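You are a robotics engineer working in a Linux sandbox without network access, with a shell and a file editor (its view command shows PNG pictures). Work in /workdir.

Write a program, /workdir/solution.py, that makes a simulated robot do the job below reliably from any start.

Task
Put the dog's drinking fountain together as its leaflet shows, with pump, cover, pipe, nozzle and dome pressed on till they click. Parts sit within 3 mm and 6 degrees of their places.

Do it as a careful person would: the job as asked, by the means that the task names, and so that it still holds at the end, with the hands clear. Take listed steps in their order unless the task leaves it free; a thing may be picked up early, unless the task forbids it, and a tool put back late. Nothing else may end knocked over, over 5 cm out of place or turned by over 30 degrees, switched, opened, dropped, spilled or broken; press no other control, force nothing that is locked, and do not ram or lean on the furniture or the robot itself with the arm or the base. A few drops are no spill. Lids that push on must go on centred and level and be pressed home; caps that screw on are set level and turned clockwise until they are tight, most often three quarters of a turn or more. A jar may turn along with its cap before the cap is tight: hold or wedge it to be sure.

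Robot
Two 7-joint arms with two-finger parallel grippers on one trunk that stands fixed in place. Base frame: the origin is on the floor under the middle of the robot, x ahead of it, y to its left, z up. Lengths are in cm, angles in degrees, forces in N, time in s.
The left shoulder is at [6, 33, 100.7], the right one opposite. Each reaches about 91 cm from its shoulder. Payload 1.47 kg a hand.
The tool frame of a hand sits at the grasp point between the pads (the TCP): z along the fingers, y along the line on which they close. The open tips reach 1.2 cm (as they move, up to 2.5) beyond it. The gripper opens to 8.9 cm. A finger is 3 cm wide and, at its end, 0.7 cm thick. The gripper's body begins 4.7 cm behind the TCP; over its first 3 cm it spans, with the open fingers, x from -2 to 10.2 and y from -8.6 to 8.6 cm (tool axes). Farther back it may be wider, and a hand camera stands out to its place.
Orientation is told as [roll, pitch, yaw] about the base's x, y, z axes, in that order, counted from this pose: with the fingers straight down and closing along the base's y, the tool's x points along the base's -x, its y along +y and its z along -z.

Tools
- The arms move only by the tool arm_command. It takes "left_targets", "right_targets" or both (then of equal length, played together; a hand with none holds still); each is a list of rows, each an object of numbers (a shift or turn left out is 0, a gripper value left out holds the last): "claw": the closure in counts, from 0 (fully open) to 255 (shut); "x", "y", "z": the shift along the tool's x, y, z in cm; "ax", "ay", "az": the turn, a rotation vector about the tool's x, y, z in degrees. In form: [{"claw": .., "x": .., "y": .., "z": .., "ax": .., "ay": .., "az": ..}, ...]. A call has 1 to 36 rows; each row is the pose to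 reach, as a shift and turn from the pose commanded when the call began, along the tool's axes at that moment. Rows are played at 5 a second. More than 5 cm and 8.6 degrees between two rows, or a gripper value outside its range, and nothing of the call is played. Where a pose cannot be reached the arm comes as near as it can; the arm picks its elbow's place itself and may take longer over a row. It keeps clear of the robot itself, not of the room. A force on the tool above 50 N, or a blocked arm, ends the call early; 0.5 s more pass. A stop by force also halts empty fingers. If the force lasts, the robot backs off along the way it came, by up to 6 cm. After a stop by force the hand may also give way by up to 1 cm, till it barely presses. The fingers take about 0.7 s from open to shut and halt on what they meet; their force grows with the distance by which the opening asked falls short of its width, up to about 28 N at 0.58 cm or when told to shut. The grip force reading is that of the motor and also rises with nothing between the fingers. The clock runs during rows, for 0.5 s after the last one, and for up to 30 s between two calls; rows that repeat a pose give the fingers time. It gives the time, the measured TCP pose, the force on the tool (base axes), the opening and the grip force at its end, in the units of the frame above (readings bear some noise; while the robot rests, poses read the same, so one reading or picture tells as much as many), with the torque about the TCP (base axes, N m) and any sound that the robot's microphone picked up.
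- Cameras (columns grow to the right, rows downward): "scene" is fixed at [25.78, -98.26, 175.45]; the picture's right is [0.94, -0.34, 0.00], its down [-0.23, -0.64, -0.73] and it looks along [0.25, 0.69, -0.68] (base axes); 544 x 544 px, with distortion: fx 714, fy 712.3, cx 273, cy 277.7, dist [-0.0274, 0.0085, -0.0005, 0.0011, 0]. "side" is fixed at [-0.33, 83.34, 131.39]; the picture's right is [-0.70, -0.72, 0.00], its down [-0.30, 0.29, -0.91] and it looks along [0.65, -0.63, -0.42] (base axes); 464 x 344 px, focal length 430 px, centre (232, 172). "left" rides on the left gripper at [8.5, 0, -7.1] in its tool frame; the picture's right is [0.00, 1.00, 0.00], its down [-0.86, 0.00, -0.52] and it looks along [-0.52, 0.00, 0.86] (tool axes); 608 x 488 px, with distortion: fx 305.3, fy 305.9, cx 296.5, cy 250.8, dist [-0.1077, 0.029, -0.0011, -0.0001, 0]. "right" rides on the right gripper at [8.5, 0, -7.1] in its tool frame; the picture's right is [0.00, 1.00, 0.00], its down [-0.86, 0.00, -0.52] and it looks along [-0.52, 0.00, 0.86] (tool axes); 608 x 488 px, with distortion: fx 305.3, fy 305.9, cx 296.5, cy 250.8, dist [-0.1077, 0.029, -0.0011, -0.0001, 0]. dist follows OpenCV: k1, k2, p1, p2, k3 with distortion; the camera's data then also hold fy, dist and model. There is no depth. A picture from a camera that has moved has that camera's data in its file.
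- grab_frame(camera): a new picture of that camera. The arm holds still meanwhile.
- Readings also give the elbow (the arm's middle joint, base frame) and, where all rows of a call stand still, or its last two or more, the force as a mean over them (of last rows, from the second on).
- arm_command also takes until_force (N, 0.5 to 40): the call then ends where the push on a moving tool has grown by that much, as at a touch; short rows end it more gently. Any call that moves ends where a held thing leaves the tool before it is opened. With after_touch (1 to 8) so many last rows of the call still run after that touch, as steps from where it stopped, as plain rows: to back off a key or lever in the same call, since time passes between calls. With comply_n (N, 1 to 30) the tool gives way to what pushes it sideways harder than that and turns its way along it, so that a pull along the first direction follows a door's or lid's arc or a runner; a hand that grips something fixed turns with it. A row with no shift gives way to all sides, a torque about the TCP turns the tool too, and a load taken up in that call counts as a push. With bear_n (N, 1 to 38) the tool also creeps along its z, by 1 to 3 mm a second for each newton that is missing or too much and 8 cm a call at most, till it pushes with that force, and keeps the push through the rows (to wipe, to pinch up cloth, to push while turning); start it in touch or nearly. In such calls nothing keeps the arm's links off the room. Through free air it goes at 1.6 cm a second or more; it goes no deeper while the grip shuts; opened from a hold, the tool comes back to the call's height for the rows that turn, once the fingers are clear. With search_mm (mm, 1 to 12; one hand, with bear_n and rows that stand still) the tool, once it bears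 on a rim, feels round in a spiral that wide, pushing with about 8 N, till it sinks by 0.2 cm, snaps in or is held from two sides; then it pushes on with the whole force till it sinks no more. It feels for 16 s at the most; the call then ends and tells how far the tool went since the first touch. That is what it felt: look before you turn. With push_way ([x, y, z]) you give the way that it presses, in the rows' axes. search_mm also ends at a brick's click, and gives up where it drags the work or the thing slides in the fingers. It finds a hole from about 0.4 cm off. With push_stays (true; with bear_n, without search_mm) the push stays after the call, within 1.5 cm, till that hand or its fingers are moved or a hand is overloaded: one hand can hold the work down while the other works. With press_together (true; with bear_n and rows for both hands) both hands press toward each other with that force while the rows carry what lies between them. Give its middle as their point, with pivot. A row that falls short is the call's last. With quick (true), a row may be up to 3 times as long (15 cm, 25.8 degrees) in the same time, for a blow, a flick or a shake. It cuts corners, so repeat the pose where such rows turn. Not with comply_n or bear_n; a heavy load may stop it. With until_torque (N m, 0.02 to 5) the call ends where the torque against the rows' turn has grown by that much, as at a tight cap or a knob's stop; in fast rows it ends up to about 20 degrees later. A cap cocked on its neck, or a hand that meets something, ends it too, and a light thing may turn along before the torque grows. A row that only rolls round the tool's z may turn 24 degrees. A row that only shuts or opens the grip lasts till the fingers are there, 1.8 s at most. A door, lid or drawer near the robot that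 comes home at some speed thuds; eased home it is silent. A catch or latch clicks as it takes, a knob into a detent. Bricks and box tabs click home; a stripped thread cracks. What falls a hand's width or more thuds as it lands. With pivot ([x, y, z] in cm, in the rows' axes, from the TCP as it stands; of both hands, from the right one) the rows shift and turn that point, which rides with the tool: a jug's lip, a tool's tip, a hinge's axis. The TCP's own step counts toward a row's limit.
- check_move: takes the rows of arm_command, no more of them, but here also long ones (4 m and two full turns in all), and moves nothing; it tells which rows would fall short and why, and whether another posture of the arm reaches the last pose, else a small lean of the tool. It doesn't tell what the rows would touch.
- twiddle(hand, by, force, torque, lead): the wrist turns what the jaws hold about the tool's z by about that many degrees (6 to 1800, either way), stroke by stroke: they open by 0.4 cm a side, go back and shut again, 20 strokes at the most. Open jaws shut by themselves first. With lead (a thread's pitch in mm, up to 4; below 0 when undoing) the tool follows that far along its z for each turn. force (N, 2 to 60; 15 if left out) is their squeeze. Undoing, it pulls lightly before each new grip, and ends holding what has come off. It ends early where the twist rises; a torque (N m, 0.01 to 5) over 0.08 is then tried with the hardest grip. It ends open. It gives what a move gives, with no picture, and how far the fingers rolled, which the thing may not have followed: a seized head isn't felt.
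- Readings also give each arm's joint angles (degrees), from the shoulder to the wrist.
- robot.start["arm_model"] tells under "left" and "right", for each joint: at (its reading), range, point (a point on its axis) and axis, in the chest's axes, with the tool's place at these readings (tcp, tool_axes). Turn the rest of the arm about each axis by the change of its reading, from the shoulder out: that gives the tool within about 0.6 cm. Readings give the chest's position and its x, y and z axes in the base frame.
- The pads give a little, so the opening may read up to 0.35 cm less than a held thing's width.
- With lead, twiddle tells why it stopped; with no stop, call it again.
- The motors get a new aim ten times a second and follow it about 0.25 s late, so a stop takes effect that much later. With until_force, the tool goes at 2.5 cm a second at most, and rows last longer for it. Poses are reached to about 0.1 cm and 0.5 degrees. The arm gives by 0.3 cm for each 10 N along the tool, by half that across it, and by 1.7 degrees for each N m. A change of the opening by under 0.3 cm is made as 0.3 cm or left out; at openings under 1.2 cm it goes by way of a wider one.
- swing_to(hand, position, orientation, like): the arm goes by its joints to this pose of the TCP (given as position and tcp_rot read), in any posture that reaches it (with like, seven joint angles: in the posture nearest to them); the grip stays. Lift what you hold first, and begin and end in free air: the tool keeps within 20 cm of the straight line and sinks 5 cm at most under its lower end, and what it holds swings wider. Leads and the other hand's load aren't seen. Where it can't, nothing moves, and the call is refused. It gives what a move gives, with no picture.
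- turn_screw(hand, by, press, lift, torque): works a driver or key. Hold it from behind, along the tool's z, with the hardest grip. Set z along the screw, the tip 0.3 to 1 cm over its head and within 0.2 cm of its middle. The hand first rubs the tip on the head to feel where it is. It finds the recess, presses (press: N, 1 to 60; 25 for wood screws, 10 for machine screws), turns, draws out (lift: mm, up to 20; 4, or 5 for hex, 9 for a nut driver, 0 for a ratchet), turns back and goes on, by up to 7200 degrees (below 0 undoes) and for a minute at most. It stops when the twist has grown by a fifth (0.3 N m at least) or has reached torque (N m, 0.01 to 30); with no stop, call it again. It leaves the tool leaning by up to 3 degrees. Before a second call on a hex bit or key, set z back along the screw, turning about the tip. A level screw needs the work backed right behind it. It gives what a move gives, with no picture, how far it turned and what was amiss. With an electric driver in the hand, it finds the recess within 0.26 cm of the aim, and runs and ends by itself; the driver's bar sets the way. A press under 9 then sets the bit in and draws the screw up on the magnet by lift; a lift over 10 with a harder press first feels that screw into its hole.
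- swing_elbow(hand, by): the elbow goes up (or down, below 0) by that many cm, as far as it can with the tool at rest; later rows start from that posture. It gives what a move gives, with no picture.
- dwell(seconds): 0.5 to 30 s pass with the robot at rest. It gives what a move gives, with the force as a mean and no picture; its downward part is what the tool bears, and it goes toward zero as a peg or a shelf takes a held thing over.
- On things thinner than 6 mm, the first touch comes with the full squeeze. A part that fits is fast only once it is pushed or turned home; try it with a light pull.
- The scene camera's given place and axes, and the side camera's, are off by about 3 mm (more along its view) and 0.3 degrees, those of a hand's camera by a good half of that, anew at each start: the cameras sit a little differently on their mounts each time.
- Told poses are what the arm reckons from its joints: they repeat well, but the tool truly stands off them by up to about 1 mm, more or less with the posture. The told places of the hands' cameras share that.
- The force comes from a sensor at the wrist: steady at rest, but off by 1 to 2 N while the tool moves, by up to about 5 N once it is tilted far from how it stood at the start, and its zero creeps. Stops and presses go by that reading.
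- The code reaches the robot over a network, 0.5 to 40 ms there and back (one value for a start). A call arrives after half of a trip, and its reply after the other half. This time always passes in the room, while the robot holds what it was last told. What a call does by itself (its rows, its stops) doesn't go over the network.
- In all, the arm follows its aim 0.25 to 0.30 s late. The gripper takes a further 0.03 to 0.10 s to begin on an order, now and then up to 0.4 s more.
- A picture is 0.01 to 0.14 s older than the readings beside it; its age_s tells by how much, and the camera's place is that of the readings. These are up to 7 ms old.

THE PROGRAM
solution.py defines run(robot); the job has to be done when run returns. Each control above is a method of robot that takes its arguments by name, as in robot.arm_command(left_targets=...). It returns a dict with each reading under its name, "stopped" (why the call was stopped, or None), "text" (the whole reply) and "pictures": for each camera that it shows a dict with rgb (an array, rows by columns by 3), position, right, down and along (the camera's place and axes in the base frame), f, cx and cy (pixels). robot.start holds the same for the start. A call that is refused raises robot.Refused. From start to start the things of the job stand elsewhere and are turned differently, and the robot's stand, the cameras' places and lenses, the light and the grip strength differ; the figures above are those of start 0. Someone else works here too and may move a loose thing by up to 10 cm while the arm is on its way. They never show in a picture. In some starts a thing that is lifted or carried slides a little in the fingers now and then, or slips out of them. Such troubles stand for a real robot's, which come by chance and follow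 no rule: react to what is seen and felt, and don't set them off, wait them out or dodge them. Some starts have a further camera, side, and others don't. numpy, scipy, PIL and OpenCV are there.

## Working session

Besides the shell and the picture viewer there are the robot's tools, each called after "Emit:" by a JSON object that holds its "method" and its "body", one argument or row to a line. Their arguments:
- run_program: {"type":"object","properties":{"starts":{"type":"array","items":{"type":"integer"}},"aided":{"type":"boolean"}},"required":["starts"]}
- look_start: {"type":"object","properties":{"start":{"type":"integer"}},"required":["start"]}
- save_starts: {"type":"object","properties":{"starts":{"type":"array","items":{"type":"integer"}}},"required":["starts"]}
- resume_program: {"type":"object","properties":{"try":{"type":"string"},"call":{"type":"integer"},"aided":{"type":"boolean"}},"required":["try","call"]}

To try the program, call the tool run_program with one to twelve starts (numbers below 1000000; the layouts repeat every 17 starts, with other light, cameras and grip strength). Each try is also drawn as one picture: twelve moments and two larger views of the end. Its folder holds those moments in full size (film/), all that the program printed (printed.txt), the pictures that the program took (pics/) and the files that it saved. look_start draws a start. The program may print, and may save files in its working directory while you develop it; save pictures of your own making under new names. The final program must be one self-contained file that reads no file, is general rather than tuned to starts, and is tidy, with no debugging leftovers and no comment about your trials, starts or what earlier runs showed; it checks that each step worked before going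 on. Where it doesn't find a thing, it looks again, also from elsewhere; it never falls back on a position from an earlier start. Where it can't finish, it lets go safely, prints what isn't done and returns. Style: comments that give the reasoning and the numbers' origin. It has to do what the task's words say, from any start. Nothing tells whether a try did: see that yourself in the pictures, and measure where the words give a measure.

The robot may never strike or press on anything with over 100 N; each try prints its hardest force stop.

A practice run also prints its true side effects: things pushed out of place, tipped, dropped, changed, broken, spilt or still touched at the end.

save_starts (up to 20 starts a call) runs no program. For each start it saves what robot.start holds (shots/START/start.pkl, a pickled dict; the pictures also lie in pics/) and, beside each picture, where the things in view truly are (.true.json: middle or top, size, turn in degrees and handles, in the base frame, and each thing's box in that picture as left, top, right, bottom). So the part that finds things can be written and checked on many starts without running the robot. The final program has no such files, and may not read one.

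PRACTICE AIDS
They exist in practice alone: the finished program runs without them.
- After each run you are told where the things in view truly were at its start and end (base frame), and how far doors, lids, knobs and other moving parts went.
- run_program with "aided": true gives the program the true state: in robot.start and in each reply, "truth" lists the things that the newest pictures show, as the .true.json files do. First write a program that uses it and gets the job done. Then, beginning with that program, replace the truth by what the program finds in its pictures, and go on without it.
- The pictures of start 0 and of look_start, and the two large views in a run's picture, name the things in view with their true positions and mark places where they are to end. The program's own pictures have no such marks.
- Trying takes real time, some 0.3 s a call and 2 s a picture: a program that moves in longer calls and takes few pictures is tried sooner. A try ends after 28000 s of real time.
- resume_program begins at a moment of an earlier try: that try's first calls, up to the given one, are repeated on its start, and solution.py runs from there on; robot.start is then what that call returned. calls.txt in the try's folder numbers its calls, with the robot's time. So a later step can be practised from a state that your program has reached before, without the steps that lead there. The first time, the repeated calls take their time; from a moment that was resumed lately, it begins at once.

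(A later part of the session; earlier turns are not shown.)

Emit:
{"method": "run_program", "body": {
  "starts": [153,154,155,156,157,158,159,160,161,162,163,164]
}}

```text
start 153: the program ran to its end; ended at 766 s after 522 calls; force stops 0; side effects: none; picture: runs/029_start153/film.png
truly, at the start (base frame, cm): fountain basin middle [76.1, 12.1, 77.1], turned 78.0 degrees; impeller middle [63.3, 34.9, 75.3], turned -136.0 degrees; foam sleeve middle [72.9, -30.5, 75.7], turned -67.0 degrees; slotted tower middle [53.6, 17.7, 78.0], turned -70.0 degrees; filter holder middle [74.3, 50.6, 75.5], turned 152.0 degrees; charcoal filter middle [60.8, -37.5, 74.9], turned 88.0 degrees; charcoal filter middle [50.6, -34.6, 74.9], turned -17.0 degrees; steel drinking plate middle [75.8, -16.2, 75.2], turned -45.0 degrees; pump middle [50.7, -5.6, 75.6], turned 8.0 degrees; pump cover middle [55.3, -14.5, 75.6], turned -63.0 degrees; riser pipe middle [52.1, 35.9, 79.1], turned -72.0 degrees; nozzle middle [60.8, 5.7, 75.3], turned -100.0 degrees; splash dome middle [73.8, 37.0, 75.0], turned 61.0 degrees; peg stand middle [52.1, 35.9, 75.9], turned -72.0 degrees
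truly, at the end (base frame, cm): fountain basin middle [76.1, 12.1, 77.1], turned 78.0 degrees; impeller middle [76.1, 12.1, 77.5], turned -150.0 degrees; foam sleeve middle [76.1, 12.1, 77.3], turned -29.0 degrees; slotted tower middle [76.1, 12.1, 78.6], turned -71.0 degrees; filter holder middle [76.1, 12.1, 83.3], turned 133.0 degrees; charcoal filter middle [74.0, 10.2, 83.7], turned 134.0 degrees; charcoal filter middle [78.0, 14.1, 83.7], turned -46.0 degrees; steel drinking plate middle [76.1, 12.1, 85.2], turned -30.0 degrees; pump middle [76.1, 12.1, 76.2], turned 37.0 degrees; pump cover middle [76.1, 12.1, 78.8], turned -32.0 degrees; riser pipe middle [76.1, 12.1, 83.5], turned -86.0 degrees; nozzle middle [76.1, 12.1, 88.2], turned 166.0 degrees; splash dome middle [76.0, 12.1, 89.9], turned 48.0 degrees; peg stand middle [52.1, 35.9, 75.9], turned -72.0 degrees
The fountain is put together.

start 154: the program ran to its end; ended at 834 s after 546 calls; force stops 0; side effects: none; picture: runs/029_start154/film.png
truly, at the start (base frame, cm): fountain basin middle [70.6, 4.2, 77.1], turned -98.0 degrees; impeller middle [77.5, 25.2, 75.3], turned 27.0 degrees; foam sleeve middle [52.3, -35.1, 75.7], turned 165.0 degrees; slotted tower middle [53.8, 5.7, 78.0], turned 15.0 degrees; filter holder middle [67.0, 24.4, 75.5], turned 169.0 degrees; charcoal filter middle [57.1, -16.2, 74.9], turned -35.0 degrees; charcoal filter middle [72.9, -42.3, 74.9], turned -17.0 degrees; steel drinking plate middle [87.0, -23.3, 75.2], turned 127.0 degrees; pump middle [69.5, -32.6, 75.6], turned -136.0 degrees; pump cover middle [60.0, -29.9, 75.6], turned -50.0 degrees; riser pipe middle [53.7, 23.9, 79.1], turned -91.0 degrees; nozzle middle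 [62.4, 35.2, 75.3], turned 173.0 degrees; splash dome middle [81.4, 42.7, 75.0], turned 124.0 degrees; peg stand middle [53.7, 23.9, 75.9], turned -91.0 degrees
truly, at the end (base frame, cm): fountain basin middle [70.6, 4.2, 77.1], turned -98.0 degrees; foam sleeve middle [70.6, 4.2, 77.3], turned 178.0 degrees; slotted tower middle [70.6, 4.1, 78.6], turned 11.0 degrees; filter holder middle [70.6, 4.2, 83.3], turned 145.0 degrees; charcoal filter middle [72.2, 6.6, 83.7], turned -35.0 degrees; charcoal filter middle [69.1, 1.6, 83.7], turned 147.0 degrees; steel drinking plate middle [70.6, 4.2, 85.2], turned 158.0 degrees; pump middle [70.6, 4.2, 76.2], turned -143.0 degrees; pump cover middle [70.6, 4.2, 78.8], turned -15.0 degrees; riser pipe middle [70.6, 4.2, 83.5], turned -108.0 degrees; nozzle middle [70.6, 4.2, 88.2], turned 90.0 degrees; splash dome middle [70.6, 4.2, 89.9], turned 95.0 degrees
The pump: the pump is no longer where it was.
The fountain is put together.

start 155: the program ran to its end; ended at 2083 s after 1884 calls; force stops 0; side effects: none; picture: runs/029_start155/film.png
truly, at the start (base frame, cm): fountain basin middle [70.6, 6.5, 77.1], turned -9.0 degrees; impeller middle [53.9, 6.0, 75.3], turned -154.0 degrees; foam sleeve middle [50.9, -21.2, 75.7], turned 32.0 degrees; slotted tower middle [84.2, 28.8, 78.0], turned -155.0 degrees; filter holder middle [68.0, 46.9, 75.5], turned 157.0 degrees; charcoal filter middle [61.4, -13.7, 74.9], turned 97.0 degrees; charcoal filter middle [59.2, -37.7, 74.9], turned -101.0 degrees; steel drinking plate middle [76.1, -14.5, 75.2], turned 74.0 degrees; pump middle [79.6, -30.0, 75.6], turned 47.0 degrees; pump cover middle [48.4, -4.3, 75.6], turned 135.0 degrees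; riser pipe middle [49.4, 30.2, 79.1], turned -83.0 degrees; nozzle middle [62.2, 26.6, 75.3], turned 169.0 degrees; splash dome middle [61.9, 34.5, 75.0], turned 161.0 degrees; peg stand middle [49.4, 30.2, 75.9], turned -83.0 degrees
truly, at the end (base frame, cm): fountain basin middle [70.6, 6.5, 77.1], turned -9.0 degrees; impeller middle [70.7, 6.5, 77.5], turned -137.0 degrees; foam sleeve middle [70.6, 6.5, 77.3], turned 61.0 degrees; slotted tower middle [70.6, 6.5, 78.6], turned -169.0 degrees; filter holder middle [70.6, 6.5, 83.3], turned 138.0 degrees; charcoal filter middle [68.6, 4.3, 83.7], turned 139.0 degrees; charcoal filter middle [72.5, 8.6, 83.7], turned -42.0 degrees; steel drinking plate middle [70.6, 6.5, 85.2], turned 85.0 degrees; pump middle [70.6, 6.5, 76.2], turned 75.0 degrees; pump cover middle [70.6, 6.5, 78.8], turned 165.0 degrees; riser pipe middle [70.6, 6.5, 83.5], turned -93.0 degrees; nozzle middle [70.1, 6.0, 88.7], turned 91.0 degrees; splash dome middle [51.6, 9.0, 75.0], turned 138.0 degrees; peg stand middle [49.4, 30.2, 75.9], turned -83.0 degrees
The filter holder: stopped in row 4 (left hand): the held thing left the tool; the commanded pose is now the measured one.
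The charcoal filter: stopped in row 4 (right hand): the held thing left the tool; the commanded pose is now the measured one.
The charcoal filter: stopped in row 8 (right hand): the held thing left the tool; the commanded pose is now the measured one.
The dome: it does not go in.
The dome: it does not go in.
The dome: it does not go in.
The dome: it does not go in.
The dome: it does not go in.
The dome: it does not go in.
The dome: it does not go in.
The dome: it does not go in.
The dome: it does not go in.
The dome: it does not go in.
Not done: the dome could not be fitted. Still to be put on: dome.

start 156: the program ran to its end; ended at 718 s after 476 calls; force stops 0; side effects: none; picture: runs/029_start156/film.png
truly, at the start (base frame, cm): fountain basin middle [66.1, 1.5, 77.1], turned -94.0 degrees; impeller middle [56.7, 38.1, 75.3], turned -91.0 degrees; foam sleeve middle [54.4, -37.3, 75.7], turned -69.0 degrees; slotted tower middle [62.8, 24.0, 78.0], turned 59.0 degrees; filter holder middle [84.1, 39.8, 75.5], turned 146.0 degrees; charcoal filter middle [60.0, -21.6, 74.9], turned -70.0 degrees; charcoal filter middle [64.4, -43.5, 74.9], turned 89.0 degrees; steel drinking plate middle [74.9, -25.3, 75.2], turned 169.0 degrees; pump middle [51.9, -14.4, 75.6], turned 4.0 degrees; pump cover middle [44.4, -0.7, 75.6], turned 30.0 degrees; riser pipe middle [48.7, 20.0, 79.1], turned -93.0 degrees; nozzle middle [53.5, 44.4, 75.3], turned 18.0 degrees; splash dome middle [91.3, 21.1, 75.0], turned 153.0 degrees; peg stand middle [48.7, 20.0, 75.9], turned -93.0 degrees
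truly, at the end (base frame, cm): fountain basin middle [66.1, 1.5, 77.1], turned -94.0 degrees; impeller middle [66.1, 1.5, 77.5], turned -119.0 degrees; foam sleeve middle [66.1, 1.5, 77.3], turned -41.0 degrees; slotted tower middle [66.2, 1.5, 78.6], turned 46.0 degrees; filter holder middle [66.2, 1.5, 83.3], turned 121.0 degrees; charcoal filter middle [68.5, 3.0, 83.7], turned -59.0 degrees; charcoal filter middle [63.7, 0.1, 83.7], turned 122.0 degrees; steel drinking plate middle [66.1, 1.5, 85.2], turned 154.0 degrees; pump middle [66.1, 1.5, 76.2], turned 19.0 degrees; pump cover middle [66.1, 1.5, 78.8], turned 47.0 degrees; riser pipe middle [66.1, 1.5, 83.5], turned -108.0 degrees; nozzle middle [66.1, 1.5, 88.2], turned 150.0 degrees; splash dome middle [66.1, 1.5, 89.9], turned 139.0 degrees
The fountain is put together.

start 157: the program ran to its end; ended at 832 s after 535 calls; force stops 0; side effects: none; picture: runs/029_start157/film.png
truly, at the start (base frame, cm): fountain basin middle [67.1, 6.7, 77.1], turned 90.0 degrees; impeller middle [58.4, 20.8, 75.3], turned 150.0 degrees; foam sleeve middle [64.1, -8.1, 75.7], turned -95.0 degrees; slotted tower middle [71.1, 25.2, 78.0], turned 97.0 degrees; filter holder middle [74.6, 45.0, 75.5], turned 57.0 degrees; charcoal filter middle [53.3, -23.7, 74.9], turned 16.0 degrees; charcoal filter middle [50.2, -34.6, 74.9], turned 3.0 degrees; steel drinking plate middle [77.3, -19.9, 75.2], turned 111.0 degrees; pump middle [48.9, -10.7, 75.6], turned 74.0 degrees; pump cover middle [49.5, 19.8, 75.6], turned 164.0 degrees; riser pipe middle [50.4, 33.5, 79.1], turned -82.0 degrees; nozzle middle [80.5, 32.5, 75.3], turned -83.0 degrees; splash dome middle [82.9, 24.2, 75.0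], turned -67.0 degrees; peg stand middle [50.4, 33.5, 75.9], turned -82.0 degrees
truly, at the end (base frame, cm): fountain basin middle [67.1, 6.7, 77.1], turned 90.0 degrees; impeller middle [67.0, 6.6, 77.5], turned 136.0 degrees; foam sleeve middle [67.1, 6.6, 77.3], turned -123.0 degrees; slotted tower middle [67.1, 6.6, 78.6], turned 68.0 degrees; filter holder middle [67.1, 6.5, 83.3], turned 0.0 degrees; charcoal filter middle [66.9, 9.4, 83.7], turned 1.0 degrees; charcoal filter middle [67.0, 3.8, 83.7], turned 180.0 degrees; steel drinking plate middle [67.1, 6.6, 85.2], turned 127.0 degrees; pump middle [67.1, 6.7, 76.2], turned 89.0 degrees; pump cover middle [67.1, 6.6, 78.8], turned 148.0 degrees; riser pipe middle [67.1, 6.6, 83.5], turned -111.0 degrees; nozzle middle [67.1, 6.6, 88.2], turned -165.0 degrees; splash dome middle [67.1, 6.6, 89.9], turned -81.0 degrees; peg stand middle [50.4, 33.5, 75.9], turned -82.0 degrees
The steel plate: there is no way to put it down as it is held.
The steel plate: the steel plate is no longer where it was.
The fountain is put together.

start 158: the program ran to its end; ended at 783 s after 504 calls; force stops 0; side effects: none; picture: runs/029_start158/film.png
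truly, at the start (base frame, cm): fountain basin middle [68.5, 9.2, 77.1], turned -5.0 degrees; impeller middle [53.2, 25.7, 76.1], turned -9.0 degrees; foam sleeve middle [51.8, -30.8, 75.7], turned 167.0 degrees; slotted tower middle [67.5, 26.7, 78.0], turned 171.0 degrees; filter holder middle [71.0, 42.3, 75.5], turned -166.0 degrees; charcoal filter middle [45.4, 10.1, 74.9], turned 60.0 degrees; charcoal filter middle [62.3, -23.0, 74.9], turned 52.0 degrees; steel drinking plate middle [80.7, -20.2, 75.2], turned 108.0 degrees; pump middle [72.3, -35.2, 75.6], turned -68.0 degrees; pump cover middle [57.5, -10.6, 75.6], turned -165.0 degrees; riser pipe middle [53.8, 32.1, 79.1], turned -75.0 degrees; nozzle middle [63.2, 28.4, 75.3], turned 89.0 degrees; splash dome middle [84.0, 31.5, 75.0], turned -93.0 degrees
truly, at the end (base frame, cm): fountain basin middle [68.5, 9.2, 77.1], turned -5.0 degrees; impeller middle [68.5, 9.3, 77.5], turned 30.0 degrees; foam sleeve middle [68.5, 9.2, 77.3], turned -166.0 degrees; slotted tower middle [68.5, 9.2, 78.6], turned 155.0 degrees; filter holder middle [68.5, 9.3, 83.3], turned 170.0 degrees; charcoal filter middle [69.1, 12.2, 83.8], turned -10.0 degrees; charcoal filter middle [68.3, 6.4, 83.7], turned 172.0 degrees; steel drinking plate middle [68.5, 9.3, 85.2], turned 123.0 degrees; pump middle [68.5, 9.2, 76.2], turned -36.0 degrees; pump cover middle [68.5, 9.2, 78.8], turned -136.0 degrees; riser pipe middle [68.5, 9.2, 83.5], turned -91.0 degrees; nozzle middle [68.5, 9.2, 88.2], turned -117.0 degrees; splash dome middle [68.5, 9.2, 89.9], turned -109.0 degrees; peg stand middle [53.8, 32.1, 75.9], turned -75.0 degrees
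The pump: the pump is no longer where it was.
The fountain is put together.

start 159: the program ran to its end; ended at 759 s after 493 calls; force stops 0; side effects: none; picture: runs/029_start159/film.png
truly, at the start (base frame, cm): fountain basin middle [66.6, 0.9, 77.1], turned -170.0 degrees; impeller middle [55.8, 40.1, 75.3], turned -156.0 degrees; foam sleeve middle [61.4, -25.2, 75.7], turned 108.0 degrees; slotted tower middle [61.2, 25.0, 78.0], turned -171.0 degrees; filter holder middle [77.5, 40.0, 75.5], turned -116.0 degrees; charcoal filter middle [46.9, -4.4, 74.9], turned 135.0 degrees; charcoal filter middle [52.9, -37.5, 74.9], turned 7.0 degrees; steel drinking plate middle [75.7, -24.0, 75.2], turned 29.0 degrees; pump middle [52.4, -24.1, 75.6], turned -127.0 degrees; pump cover middle [63.6, -40.1, 75.6], turned -133.0 degrees; riser pipe middle [49.4, 24.8, 79.1], turned -89.0 degrees; nozzle middle [82.5, 13.5, 75.3], turned 33.0 degrees; splash dome middle [73.5, 26.6, 75.0], turned -80.0 degrees; peg stand middle [49.4, 24.8, 75.9], turned -89.0 degrees
truly, at the end (base frame, cm): fountain basin middle [66.6, 0.9, 77.1], turned -170.0 degrees; impeller middle [66.7, 0.9, 77.5], turned 163.0 degrees; foam sleeve middle [66.7, 0.9, 77.3], turned 117.0 degrees; slotted tower middle [66.6, 0.8, 78.6], turned 175.0 degrees; filter holder middle [66.6, 0.8, 83.3], turned 177.0 degrees; charcoal filter middle [66.4, -1.9, 83.7], turned 177.0 degrees; charcoal filter middle [66.6, 3.6, 83.7], turned -3.0 degrees; steel drinking plate middle [66.6, 0.8, 85.2], turned 60.0 degrees; pump middle [66.6, 0.9, 76.2], turned -112.0 degrees; pump cover middle [66.6, 0.9, 78.8], turned -103.0 degrees; riser pipe middle [66.6, 0.9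, 83.5], turned -104.0 degrees; nozzle middle [66.6, 0.9, 88.2], turned -138.0 degrees; splash dome middle [66.6, 0.9, 89.9], turned -111.0 degrees
The fountain is put together.

start 160: the program ran to its end; ended at 745 s after 501 calls; force stops 0; side effects: none; picture: runs/029_start160/film.png
truly, at the start (base frame, cm): fountain basin middle [66.9, 9.6, 77.1], turned -84.0 degrees; impeller middle [47.4, 27.1, 75.3], turned -102.0 degrees; foam sleeve middle [44.7, -16.2, 75.7], turned 59.0 degrees; slotted tower middle [63.6, 27.7, 78.0], turned -55.0 degrees; filter holder middle [72.7, 49.3, 75.5], turned 65.0 degrees; charcoal filter middle [46.5, 0.9, 74.9], turned 127.0 degrees; charcoal filter middle [64.3, -37.4, 74.9], turned -60.0 degrees; steel drinking plate middle [65.7, -15.6, 75.2], turned -86.0 degrees; pump middle [48.3, 19.9, 75.6], turned -113.0 degrees; pump cover middle [51.6, -27.5, 75.6], turned -150.0 degrees; riser pipe middle [53.4, 34.7, 79.1], turned -87.0 degrees; nozzle middle [48.6, 42.3, 75.8], turned -177.0 degrees; splash dome middle [79.5, 28.8, 75.0], turned 127.0 degrees; peg stand middle [53.4, 34.7, 75.9], turned -87.0 degrees
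truly, at the end (base frame, cm): fountain basin middle [66.9, 9.6, 77.1], turned -84.0 degrees; impeller middle [66.9, 9.5, 77.5], turned -104.0 degrees; foam sleeve middle [66.9, 9.5, 77.3], turned 96.0 degrees; slotted tower middle [66.8, 9.5, 78.6], turned -69.0 degrees; filter holder middle [66.8, 9.5, 83.3], turned 20.0 degrees; charcoal filter middle [65.8, 12.2, 83.7], turned 19.0 degrees; charcoal filter middle [67.9, 6.8, 83.7], turned -159.0 degrees; steel drinking plate middle [66.8, 9.5, 85.2], turned -53.0 degrees; pump middle [66.9, 9.6, 76.2], turned -114.0 degrees; pump cover middle [66.9, 9.6, 78.8], turned -120.0 degrees; riser pipe middle [66.9, 9.6, 83.5], turned -101.0 degrees; nozzle middle [66.9, 9.6, 88.2], turned 165.0 degrees; splash dome middle [66.9, 9.6, 89.9], turned 113.0 degrees; peg stand middle [53.4, 34.7, 75.9], turned -87.0 degrees
The riser pipe: stopped in row 1 (left hand): the held thing left the tool; the commanded pose is now the measured one.
The steel plate: there is no way to put it down as it is held.
The nozzle: it has to be taken in another way.
The fountain is put together.

start 161: the program ran to its end; ended at 754 s after 476 calls; force stops 0; side effects: none; picture: runs/029_start161/film.png
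truly, at the start (base frame, cm): fountain basin middle [66.2, -1.7, 77.1], turned -87.0 degrees; impeller middle [69.2, 24.8, 75.3], turned 173.0 degrees; foam sleeve middle [62.4, -45.8, 75.7], turned 160.0 degrees; slotted tower middle [52.4, 47.2, 78.0], turned -71.0 degrees; filter holder middle [67.3, 43.5, 75.5], turned -134.0 degrees; charcoal filter middle [49.7, -10.2, 74.9], turned -88.0 degrees; charcoal filter middle [48.0, -27.5, 74.9], turned -101.0 degrees; steel drinking plate middle [75.1, -32.7, 75.2], turned 162.0 degrees; pump middle [55.8, -28.1, 75.6], turned 176.0 degrees; pump cover middle [78.9, -18.4, 75.6], turned -28.0 degrees; riser pipe middle [52.0, 24.9, 79.1], turned -97.0 degrees; nozzle middle [48.0, 2.2, 75.3], turned -121.0 degrees; splash dome middle [72.6, 18.2, 75.0], turned 89.0 degrees; peg stand middle [52.0, 24.9, 75.9], turned -97.0 degrees
truly, at the end (base frame, cm): fountain basin middle [66.2, -1.7, 77.1], turned -87.0 degrees; impeller middle [66.2, -1.7, 77.5], turned 151.0 degrees; foam sleeve middle [66.2, -1.7, 77.3], turned -164.0 degrees; slotted tower middle [66.1, -1.7, 78.6], turned -115.0 degrees; filter holder middle [66.2, -1.7, 83.3], turned 177.0 degrees; charcoal filter middle [66.4, 1.1, 83.7], turned -4.0 degrees; charcoal filter middle [66.1, -4.5, 83.7], turned 178.0 degrees; steel drinking plate middle [66.2, -1.7, 85.2], turned -170.0 degrees; pump middle [66.2, -1.7, 76.2], turned -153.0 degrees; riser pipe middle [66.2, -1.7, 83.5], turned -112.0 degrees; nozzle middle [66.2, -1.7, 88.2], turned 150.0 degrees; splash dome middle [66.2, -1.7, 89.9], turned 74.0 degrees
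The riser pipe: stopped in row 1 (left hand): the held thing left the tool; the commanded pose is now the measured one.
The fountain is put together.

start 162: the program ran to its end; ended at 814 s after 525 calls; force stops 0; side effects: none; picture: runs/029_start162/film.png
truly, at the start (base frame, cm): fountain basin middle [69.1, -2.2, 77.1], turned -88.0 degrees; impeller middle [56.1, 42.0, 75.3], turned -116.0 degrees; foam sleeve middle [54.1, -35.9, 75.7], turned -49.0 degrees; slotted tower middle [67.3, 36.5, 78.0], turned -15.0 degrees; filter holder middle [76.1, 18.1, 75.5], turned -63.0 degrees; charcoal filter middle [70.5, -24.8, 74.9], turned -81.0 degrees; charcoal filter middle [69.0, -48.5, 74.9], turned 21.0 degrees; steel drinking plate middle [86.6, -37.8, 75.2], turned 139.0 degrees; pump middle [55.1, -20.6, 75.6], turned -9.0 degrees; pump cover middle [57.9, -27.0, 75.6], turned -163.0 degrees; riser pipe middle [54.7, 24.9, 79.1], turned -90.0 degrees; nozzle middle [74.6, 34.2, 75.3], turned 154.0 degrees; splash dome middle [49.9, 7.5, 75.0], turned -158.0 degrees; peg stand middle [54.7, 24.9, 75.9], turned -90.0 degrees
truly, at the end (base frame, cm): fountain basin middle [69.1, -2.2, 77.1], turned -88.0 degrees; foam sleeve middle [69.1, -2.2, 77.3], turned 3.0 degrees; slotted tower middle [69.2, -2.2, 78.6], turned -45.0 degrees; filter holder middle [69.2, -2.2, 83.3], turned -61.0 degrees; charcoal filter middle [71.5, -0.7, 83.7], turned 120.0 degrees; charcoal filter middle [66.6, -3.5, 83.7], turned 118.0 degrees; steel drinking plate middle [69.2, -2.2, 85.2], turned 168.0 degrees; pump middle [69.1, -2.2, 76.2], turned 50.0 degrees; pump cover middle [69.1, -2.2, 78.8], turned -132.0 degrees; riser pipe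 middle [69.1, -2.2, 83.5], turned -105.0 degrees; nozzle middle [69.1, -2.2, 88.2], turned 97.0 degrees; splash dome middle [69.1, -2.2, 89.9], turned -173.0 degrees
The charcoal filter: stopped in row 5 (right hand): the held thing left the tool; the commanded pose is now the measured one.
The fountain is put together.

start 163: the program ran to its end; ended at 689 s after 455 calls; force stops 0; side effects: none; picture: runs/029_start163/film.png
truly, at the start (base frame, cm): fountain basin middle [65.0, 2.0, 77.1], turned -90.0 degrees; impeller middle [49.2, 43.5, 75.3], turned 173.0 degrees; foam sleeve middle [64.9, -28.9, 75.7], turned 20.0 degrees; slotted tower middle [70.4, 17.6, 78.0], turned 89.0 degrees; filter holder middle [75.7, 31.5, 75.5], turned 89.0 degrees; charcoal filter middle [47.7, -24.3, 74.9], turned 63.0 degrees; charcoal filter middle [59.4, -41.9, 74.9], turned -155.0 degrees; steel drinking plate middle [79.3, -17.8, 75.2], turned -98.0 degrees; pump middle [58.6, -17.1, 75.6], turned 109.0 degrees; pump cover middle [49.8, -38.7, 75.6], turned 73.0 degrees; riser pipe middle [53.1, 28.9, 79.1], turned -88.0 degrees; nozzle middle [52.5, 35.9, 76.1], turned -98.0 degrees; splash dome middle [83.3, 14.2, 75.0], turned 29.0 degrees; peg stand middle [53.1, 28.9, 75.9], turned -88.0 degrees
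truly, at the end (base frame, cm): fountain basin middle [65.0, 2.0, 77.1], turned -90.0 degrees; impeller middle [65.0, 1.9, 77.5], turned 137.0 degrees; foam sleeve middle [65.0, 1.9, 77.3], turned 65.0 degrees; slotted tower middle [65.0, 2.0, 78.6], turned 74.0 degrees; filter holder middle [65.0, 2.0, 83.3], turned 4.0 degrees; charcoal filter middle [64.9, 4.8, 83.7], turned 2.0 degrees; charcoal filter middle [65.0, -0.9, 83.7], turned -177.0 degrees; steel drinking plate middle [65.0, 1.9, 85.2], turned -84.0 degrees; pump middle [65.0, 2.0, 76.2], turned 124.0 degrees; pump cover middle [65.0, 2.0, 78.8], turned 117.0 degrees; riser pipe middle [65.0, 2.0, 83.5], turned -117.0 degrees; nozzle middle [65.0, 2.0, 88.2], turned 161.0 degrees; splash dome middle [65.0, 2.0, 89.9], turned 14.0 degrees; peg stand middle [53.1, 28.9, 75.9], turned -88.0 degrees
The fountain is put together.

start 164: the program ran to its end; ended at 962 s after 626 calls; force stops 0; side effects: none; picture: runs/029_start164/film.png
truly, at the start (base frame, cm): fountain basin middle [75.8, 13.2, 77.1], turned 7.0 degrees; impeller middle [55.4, 48.9, 75.3], turned 66.0 degrees; foam sleeve middle [61.5, -26.1, 75.7], turned -90.0 degrees; slotted tower middle [76.0, 31.8, 78.0], turned -81.0 degrees; filter holder middle [70.6, 52.0, 75.5], turned -57.0 degrees; charcoal filter middle [64.2, -9.1, 74.9], turned 88.0 degrees; charcoal filter middle [73.9, -32.9, 74.9], turned -32.0 degrees; steel drinking plate middle [77.9, -7.9, 75.2], turned -93.0 degrees; pump middle [66.1, -18.5, 75.6], turned -74.0 degrees; pump cover middle [57.1, -15.2, 75.6], turned 166.0 degrees; riser pipe middle [55.4, 35.5, 79.1], turned -102.0 degrees; nozzle middle [51.0, 21.2, 75.3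], turned -95.0 degrees; splash dome middle [49.1, 8.8, 75.0], turned 98.0 degrees
truly, at the end (base frame, cm): fountain basin middle [75.8, 13.2, 77.1], turned 7.0 degrees; impeller middle [75.8, 13.2, 77.5], turned 19.0 degrees; foam sleeve middle [75.8, 13.2, 77.3], turned -72.0 degrees; slotted tower middle [75.8, 13.1, 78.6], turned -94.0 degrees; filter holder middle [75.7, 13.1, 83.3], turned -46.0 degrees; charcoal filter middle [77.8, 15.0, 83.7], turned 135.0 degrees; charcoal filter middle [73.7, 11.0, 83.7], turned 135.0 degrees; steel drinking plate middle [75.7, 13.1, 85.2], turned -78.0 degrees; pump middle [75.8, 13.2, 76.2], turned 16.0 degrees; pump cover middle [75.8, 13.2, 78.8], turned -164.0 degrees; riser pipe middle [75.8, 13.2, 83.5], turned -117.0 degrees; nozzle middle [75.8, 13.2, 88.2], turned 166.0 degrees; splash dome middle [75.7, 13.2, 89.9], turned 113.0 degrees; peg stand middle [55.4, 35.5, 75.9], turned -102.0 degrees
The pump: the pump is no longer where it was.
The slotted tower: stopped in row 4 (left hand): the held thing left the tool; the commanded pose is now the measured one.
The charcoal filter: stopped in row 10 (left hand): the held thing left the tool; the commanded pose is now the measured one.
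The fountain is put together.
```

```bash
cd /workdir; ls runs/029_start155 | head; wc -l runs/029_start155/calls.txt; grep -n -i -E "snap|pop|heard|thud|left the tool" runs/029_start155/calls.txt | cut -c1-220 | head -40; sed -n 1,5p runs/029_start155/calls.txt | cut -c1-300; ls runs/029_start155/pics | wc -l
```

```text
calls.txt
film
film.png
pics
printed.txt
solution.py
1884 runs/029_start155/calls.txt
1 5.1 s arm_command
2 8.1 s arm_command
3 13.1 s arm_command
4 15.2 s arm_command
5 15.3 s grab_frame
282
```

View /workdir/runs/029_start155/film.png

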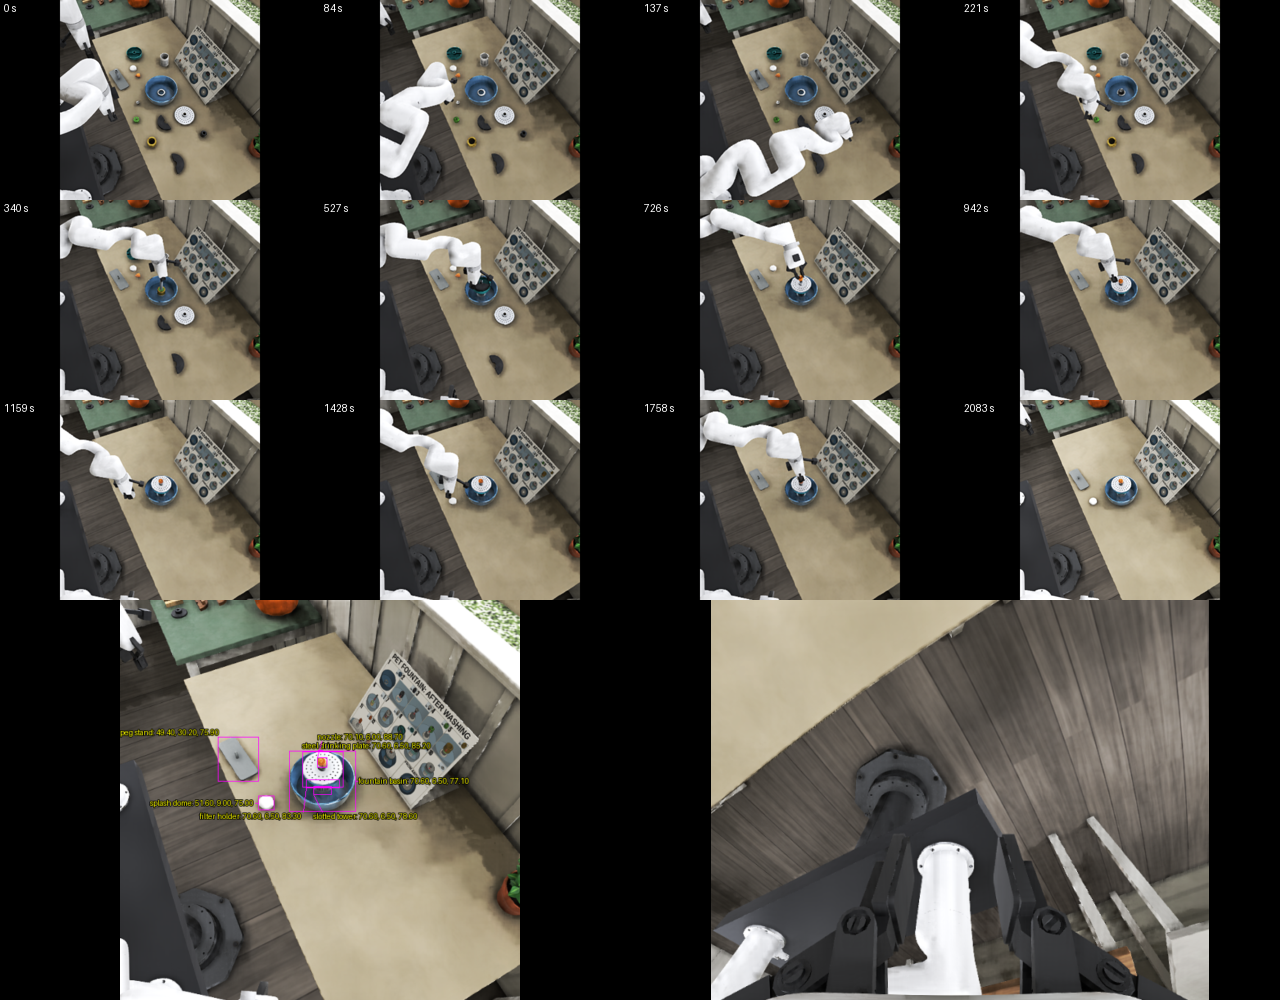

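```bash
cd /workdir; awk '$2>670 && $2<860' runs/029_start155/calls.txt | tr '\n' ';' | sed 's/ s arm_command//g'; echo; ls runs/029_start155/pics/*.png | sed 's/.*\///' | sort -n | tr '\n' ' ' | cut -c1-1500; cat tmp/z_res.py
```

```text
436 673.2;437 674.0;438 674.7;439 675.5;440 676.2;441 677.0;442 677.9;443 678.8;444 680.1;445 680.2 s check_move;446 681.2;447 682.9;448 685.2;449 685.9;450 686.6;451 687.4;452 688.3;453 689.2;454 701.7;455 702.8;456 702.9 s check_move;457 703.7;458 705.2;459 709.4;460 709.4 s grab_frame;461 711.2;462 714.7;463 714.7 s grab_frame;464 716.8;465 718.0;466 719.3;467 719.4 s check_move;468 724.1;469 724.1 s grab_frame;470 725.8;471 726.7;472 726.8 s grab_frame;473 728.1;474 729.8;475 730.6;476 731.3;477 732.0;478 732.8;479 733.9;480 740.3;481 741.4;482 742.3;483 743.5;484 748.4;485 752.6 s swing_to;486 752.6 s check_move;487 753.4;488 754.6;489 759.3;490 760.4;491 761.9;492 762.6;493 763.4;494 764.1;495 764.9;496 765.6;497 766.3;498 767.1;499 769.6;500 771.8;501 772.5;502 772.6 s check_move;503 773.6;504 774.4;505 775.9;506 776.7;507 777.4;508 778.2;509 778.9;510 779.6;511 780.4;512 781.1;513 783.7;514 785.8;515 786.7;516 786.8 s check_move;517 787.8;518 788.6;519 790.2;520 791.0;521 791.7;522 792.5;523 793.6;524 794.4;525 795.1;526 798.1;527 799.0;528 800.0 s check_move;529 800.9;530 802.2;531 805.6;532 805.6 s grab_frame;533 807.0;534 810.8;535 810.8 s grab_frame;536 812.6;537 813.6;538 814.9;539 815.0 s check_move;540 817.9;541 817.9 s grab_frame;542 819.7;543 820.6;544 820.6 s grab_frame;545 822.0;546 823.0;547 823.8;548 824.6;549 825.3;550 826.2;551 827.0;552 827.7;553 828.8;554 829.5;555 830.2;556 831.0;557 831.9;558 832.6;559 833.4;560 834.5;561 835.2;562 836.0;563 836.7;564 837.5;565 838.4;566 839.1;567 839.9;568 841.1;569 841.8;570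 842.6;571 843.3;572 844.2;573 845.0;574 845.7;575 846.9;576 847.6;577 848.4;578 849.1;579 850.0;580 850.8;581 851.5;582 852.7;583 853.4;584 854.2;585 854.9;586 855.8;587 856.6;588 857.3;589 858.5;590 859.2;
000_left.png 000_right.png 000_scene.png 000_side.png 007_left.png 009_left.png 012_left.png 016_right.png 018_right.png 020_right.png 025_left.png 063_right.png 066_right.png 073_right.png 077_right.png 110_left.png 114_left.png 120_left.png 124_left.png 145_left.png 148_left.png 155_left.png 158_left.png 186_left.png 189_left.png 196_left.png 199_left.png 222_left.png 225_left.png 231_left.png 234_left.png 263_left.png 266_left.png 272_left.png 276_left.png 296_left.png 299_left.png 307_left.png 309_left.png 311_left.png 314_left.png 317_left.png 324_left.png 327_left.png 347_right.png 350_right.png 359_left.png 364_right.png 366_right.png 372_left.png 375_left.png 381_left.png 384_left.png 388_left.png 404_right.png 408_right.png 418_left.png 423_right.png 426_right.png 431_left.png 434_left.png 440_left.png 444_left.png 448_left.png 466_right.png 469_right.png 475_right.png 478_right.png 505_left.png 508_left.png 514_left.png 518_left.png 580_left.png 583_left.png 589_left.png 592_left.png 706_left.png 714_left.png 716_left.png 719_left.png 722_left.png 729_left.png 732_left.png 845_left.png 854_left.png 856_left.png 859_left.png 862_left.png 868_left.png 871_left.png 983_left.png 991_left.png 993_left.png 996_left.png 999_left.png 1005_left.png 1008_left.png 1123_left.png 1132_left.png 1134_left.png 1137_left.png 1140_left.png 1146_left.png 1149_left.png 1260_left.png 1268_left.png 1270_left.png 1273_left.png 1277_left.png 1284_left.png 1287_left.png 1399_left.png 1407_l

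import base64,zlib
STATES=pickle.loads(zlib.decompress(base64.b64decode(b'eJztm3lwFFUex2dIIKBgWBEBkZ24YlVKaxGRVcia7jYBOYYziAcrRYVkwkSGJCaTIOHoYSXE7I4ETO8CLksQ5RB1FRW3Fsx0QyiDlohSiHKEmWxQqgSdCYcMZtK9fc7Rd/f0lGtVf/+Y482vP/3r37zj997r9qT/7eX1FlorkUnQgrc+I3V0JZLt7e1y1DhciPf2suolFctGLSgqr3SMWlLtcpcWVlYWLkO8faqKCl2FlUgT4u1N25Dvxe5lFQ6qpFfJOKThxXqkAMm2p3mtjyAzZsyYSpCiX+wWN7Iwv6+39smT9tUFELKWtPP2rnIXFi1G5pOfFhZWlZYhzjRv/wWVjqLysip3ZXWRm+Q6+3gzyooZB5oQu6UOybcuRJjTWO3p9vS1iLNv4smd/YWnbsj3nKC+EEFwUe6GsWXddS3wEuLqs+uW+6a8+WpDzmOzoeAbY8eP7KnL7UXHJgQOyJtiKf8UBPZ/vvzViretWLqTtgcm9kynyn2nWF7mueGHppLXZJFVCERIN9YihWSYy8urHORVZ3sHlJS63I7KLGe5q9hRiTgHO4dQV+gclnh9NtL7FWlw5QnnOXRubcGA0dmX0E+uPvDUp0AhcPrjzRuKes2B5jHl4FLWrvaWedO+z5sFXD4E3UDHj4HWnJm3bNhrWcCqZ+7Yt7lfEfAT633H1v30P6LOe+/NVW6Hw5VV4Sp0O2T9vcjy266ubF9/eXfu8JVbrh1Ne873tfPua7fvnAvNfyQz+Ocru1tw1m7xqImO+9zP+G6ZnF+z7GQeNn8kbQ8sgidT5cAl1q67NesbDf72q3AsyiKrWVmxrLff9J04c+73NeCc9XeO8hNBdNia0WsqVjwKnBhzeN1Qhx2azpSDE25i7EZvGPfRqUElwH2XS38+/vM4qKvPi+d731Higy6UZJzvgYBrrLcP/nGgFm8zi5yFlUXlha4spmLI+rxh76R5eOcPYO9DY8pvO30SvX/72K3vfVEMFO0Kjdu9ZjZ0N1MOvsTabU13tN9z8yLfOyNmPXnKMwX7YvhDp+8te8K3q/1S7ZWrLuAC6/Ndew5oqBFOQM7HBZPXD/L0Pwy+VPrt0M5XgiD48P6c16fO8d1aEHi94PIsaDVTjtawdvW/W9COj3wWsGc5N703ZTyGLj1Vkz13MXD45N9f7bt/YjSue9+ufldDXAdUucrdbkdxlrt8qUJUW9gzTN+9Jr346I6Wo7P9XVNrPMDexdemjDk9CwLQP2zs+XhH7lnWrvE94gja8TwwsH3PwNfy8qB5p2h739d2nCr3bWXtfjPnMS014abK0iqyY6gorZBvZvbvDtIVsnMdU3FH+Nz3znxnEdAZTr/+U4kdOs+Ug3N/ZOzWb7w02fqtAzh23+C5ge/GQQOanm492afE94p7yONnGhcBP7DudjY9aIE/UN8tlJQXLsmqcjnIEUTW3wjLP3e/77Ef/FiL+5sS27sfPO4r6/+PtifS7FDezJzjV/xYLsc/cNfey5/kTAA2Z63tqA0/ig16wUHZA9M2fkiV+7juI/PSpM80hDe9uHyJvKNW9oB81/ztGx453NJzyysza0OQ7+Ccdl+mZQr0r4n7m8jyXM7uWM7s4ft2Xmz5077Ouo3DfwvVZtH2wOivdtxBlkftCj5frKW/vamCHGezisprFKotwcbh/X41/w0e2ZZ7tmndhuXvkg3NSbirvp8GXZg903L6yLYWDr9/VrvDdeRRYPD5tIe6IjnY8nO0PQD1OUuV+3pY3siFo3AN7vYpK6+tdclHtu47oHnMPif6fj5y5iLUjqKTtp8ZVnMJHdv04fH5/eZAq3o/sO1Qv+fRO3f8B+qqvoTufuK2TYMfbQd96UddOW0QNGHbnqeOk1Xd4X98vr/PcpA8f4XvE/dHTVu+fnnVCdWu9i1dUuFwuRTi2jDh90OvXw+C23Z+uuXjN3eiXz5X0rD3jdm+FZ9VDR8zcBr0F6YcrGftdm7ZddeB/nm+W9/cc/HfGROh1sFzn2q8uQAYOX/pP1uXQsB1Nq4P/7hQQzVweNMXFlaKhHX6pro6Ov+pfiA++Vohknw15G2qkz+bKVOmTJkyZcqUKVOmTJkyZcqUKVOmTJkyZcqUqV+/bEQwQr4wilgJAgfb6M+rcZApzKBfsbRIJtFFHAuDIRVU9tBkJUKGjSF7hGRjwARmkk3yr4kcgFNFtmSmiIyDnSkih4meFJGvEHiKyNcJAk4NOUgQaGrIfoXf9ZObU0YG6YCkiCwrVeTGCykiRyzWlJHFImQQGRYlX0+WHBbNblCaTP5mSSOTC91kmxTZI3mUSrJIV4waEQ0bmx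/yybJsNeQQTNRLkJP0OUAQbakhdxCESCOkyf7kyJ2i8fQbQI6GIqHyGUFuZN9xS3wVCRpAbiaYYRqnWluikifTisBd0mRBihBQR8aZg8MpIncTkYTyoGFkQpi7GEYW5C5+QlIaybRis1ttZOGYxyeHM6LXniTZRpMPRtOLEPndZhw5YiGOsd+pvPlC9HKSITdT5EBsYKH6ERw2guxnDTlyJnshyZNpHSQwlszEuFFIhvWRW4lQArnNCHKQIYVZcoQmBwzyuZusGBGWHGbIoDFk6m/EWXKIIduY0qTI3cwbnsE0RYYZyBSQE6XaZ5TA05hGjTHkDAPJVsZ7pvYZQ/YzZAuTHHgyDPc5k6l/HostBBKYYLTVSwYJbnWRMfKIJJG6yTD9AbdQaUdYYQ1CWzQIjkydQixZ10tmxc60Aqkg0xEOG0b2x8g0k+nx8Ohh+sncUEWSYfqd8RljsBisnxxNdSNW3kVISDW5k8vOw0pNRCs5ml2FlZqIVjLbTrju2UAywa3OkX2GwWRO5OwwVWR1YB3kjpSRW1NGFpmCG0SOVucrRpOjPX630WSbwu/qyFrWvPjdnSw5IpwOS5P562Oy5LDIchouKOG84J1SlhwQWfSSImfyO2xZcixnjiOLg8lkhLehIEsmvRAEWmLbABfUQlkySk1P1JGFxUpkQf8T55lfvFgNGSSEKxpxiPglc+ESlhI5AqsjC5fdlMhcAkpLpgM9JihRIic0udXSZGriiaon24iEeRkms7lg0+YzZe6PfZVLmTWSKVIsgBG55EgHmfvTQ/IbLRrJ1N/CjUkeqi+THkY0kutj5BAd5G7JHSWK7Fcgx110PJkOsjS5WRu5jYgGgFl0EJKxDF1kqs3dYD4GJcjcqOPXRqb68oQuSUDGuU0cjeQOPvkGnxyJ32rRQKaWmyPxR4mRY3XJUDK1bQXrIIcUydS9QjbqA1WMKpDj8w0+WdAGAyDhiQZaAzmiSF4dP9eC1ZOprCWBLEhsM6S7QFkyoUSmJ98Syas8GYySmW6aP0JHSAPCAxtA5ndHdDOSuPdELVlkG49g8xxmgtisjWyLkpmhxc87mk4SwzT5Bc1ktt9g/juUdzR9PjrYhIdfReTJjdFelHkDeUfT0WdWZ3ST6aAIsvJm+jUzKTINjfAOZsdVuhHiyuT4wb8+1qBBInqWqNikj5nVaiO3xZpdMyHSBGH6jUkk+ZVDPhpxZOrP4qeykXgyP1GVJ7fGaBcIYWsIR630kLm8jhpfQN7B7CJKJ3d9GsgHY2SypQnyf/beio7oRaknd8Rt72aw2UxMmDVGhjWSu2IRwIWrCB5r1ArX6nMortkJ1xZDVs5KDznW7HDB2mKYI8PURFMjGY5LkUA+OZIEWWRXXpxMCMcbeTJ317MCmdBOJppR1WS/NrLIWrhBZLkw88ioNrK8Esh8JUVm5+FdtMewkeSDMXKj4EejyIJ0IzlyR4wsGHz1kP3RT10Jb0b6fCNlZDYE4uvzSZFxg8mC9Uvx+6D1+Azyvov3h2rIGG804feXuslhflEsCUPpV2H7U0kO8OtVbARrpl/Fl8RUkFu5tJ4TdQNHTxzZppdMXWwi2cplcUzOD/KPUEsGCUGuiLFbC8w8BVZJ5i/L0QcG+UcxZGZuJQpW4TPdOfBy8hB73yH9m8S2njL5ShQhJEeijusht0UR8WSQfqezPomUBFMk0+2A11eE2CUeeiooscKr7LONfoUTyawRlUVyt61pJ4P0K5pIZjNe3MpNu/WT/Qll3AoPTkYFEwcrk9nUPHGHIGzjyNK9riKZrRW8ZTo4Rgb1kkVbGFcYsUg/YKdIZjtQ8du+qSVGCbByfVbYOJe+eUjRZ6UtecnnPRTJ8g8oyegXJKu9jUAFmfdnp5ws/9SWOjIvGvUm2ST/UmTtSorssYg+e6SSLJqnULehRhhz/f2zyNM0V+Kf3Zac1iiS43tRgS0l2AAyLsRSMoAcFidLeK2W3C1qy0j8T1Qkd8TImARZPJlRJHfFyB5RbGZAvE4rkuN2asQdFsWqIcdWGiT+QNFQqCLDjB2z55oCMgZLVQ3dZHaG6gEl2ol+MjtP8UhwkyEzUydJcBJktoWlgBxLv8Qjop8cS6AxUbJNNzkkY5skGU4VOWyTtqUE6ibHbpcVJ8N8eyVy7CIPGkuOxMjRQBtCDsbdpx59cFwbGROaMsUxcnS3zngy9/iMeAetnmxlIhC/hnPdQDIuNtQbQibEWsD/P9mWMrJwGc4ossjz9JrIAWmyIBxCW51kQTgM8ZlKLgQ12hByJGVkKjsU7vYnSbZwZMHgYhhZUO3E01yN5JDYMREjyHQxmAoyRn2wpYLs+XWR6cpGf+I3b3EyqIPMb4TayJgMWbCDZQCZne3YOCvYMDLL4HoO9u5K8T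YoRQ7Ikdmuw8P+/+L9hjZynHcwYbEYSE5k2CLGkRNLQTxVZJjau/KnhmwzhEy1D4xHTpMh2zSRPTyyVQcZE5oKFuZg6pm8Zq1kj9AU5jdjmHrOLrNbI1nEFOQ3Y7qxZHRJZF9Sj/CIGvNPxUQHxER/zRCdH6gj28Q7uZjE7o6XWhzSJkHO47FJdLmaxRG5zUJjqLTYCoIx3aIxkYgKFK/DpkyZMmXKlClTpkyZMmXKlClTpkyZMmXKSCFuZKE3vbBySRWyEsn2prscJW7EOdg5xG6pQ5zD6pECJNtutaeRX2wN+UNzbt+cPWXddnTEg185nj56AHz9HuLs+A92oRRG/Ki+3l4lY5GGF5myNGf/GTNmTKUWl+kXu4U8sCG/PxZ8Kb/+57r8t1Y9nU+x1iLe3pWli5xyvrSNGF4xpPpL1NLxzKC/Dn4NnD6s+tuc5n0yvmwjz7S92pN/96CK/ItgLnum6uqqUf8DZSeGiA==')))
KINDS={k.name:k for k in NAME.values()}
def restored(robot):
    d=STATES[min(STATES,key=lambda t:abs(t-robot.start['t']))]; job=Job(robot); sc=job.scene
    sc.level=d['level']; sc.stack,sc.loose=([Thing(KINDS[k],q) for k,q in d[n]] for n in ('stack','loose'))
    sc.bare=np.unpackbits(d['bare'])[:sc.bare.size].reshape(sc.bare.shape)>0
    for a in job.arms: a.mount,a.table_colour=d['arms'][a.side]
    job.link.clicks=sum(t.kind.clicks for t in sc.stack); job.arm=max(job.arms,key=lambda a:gap(a.pose,a.home)[0])
    return job
def _run(robot): bench(restored(robot))
```

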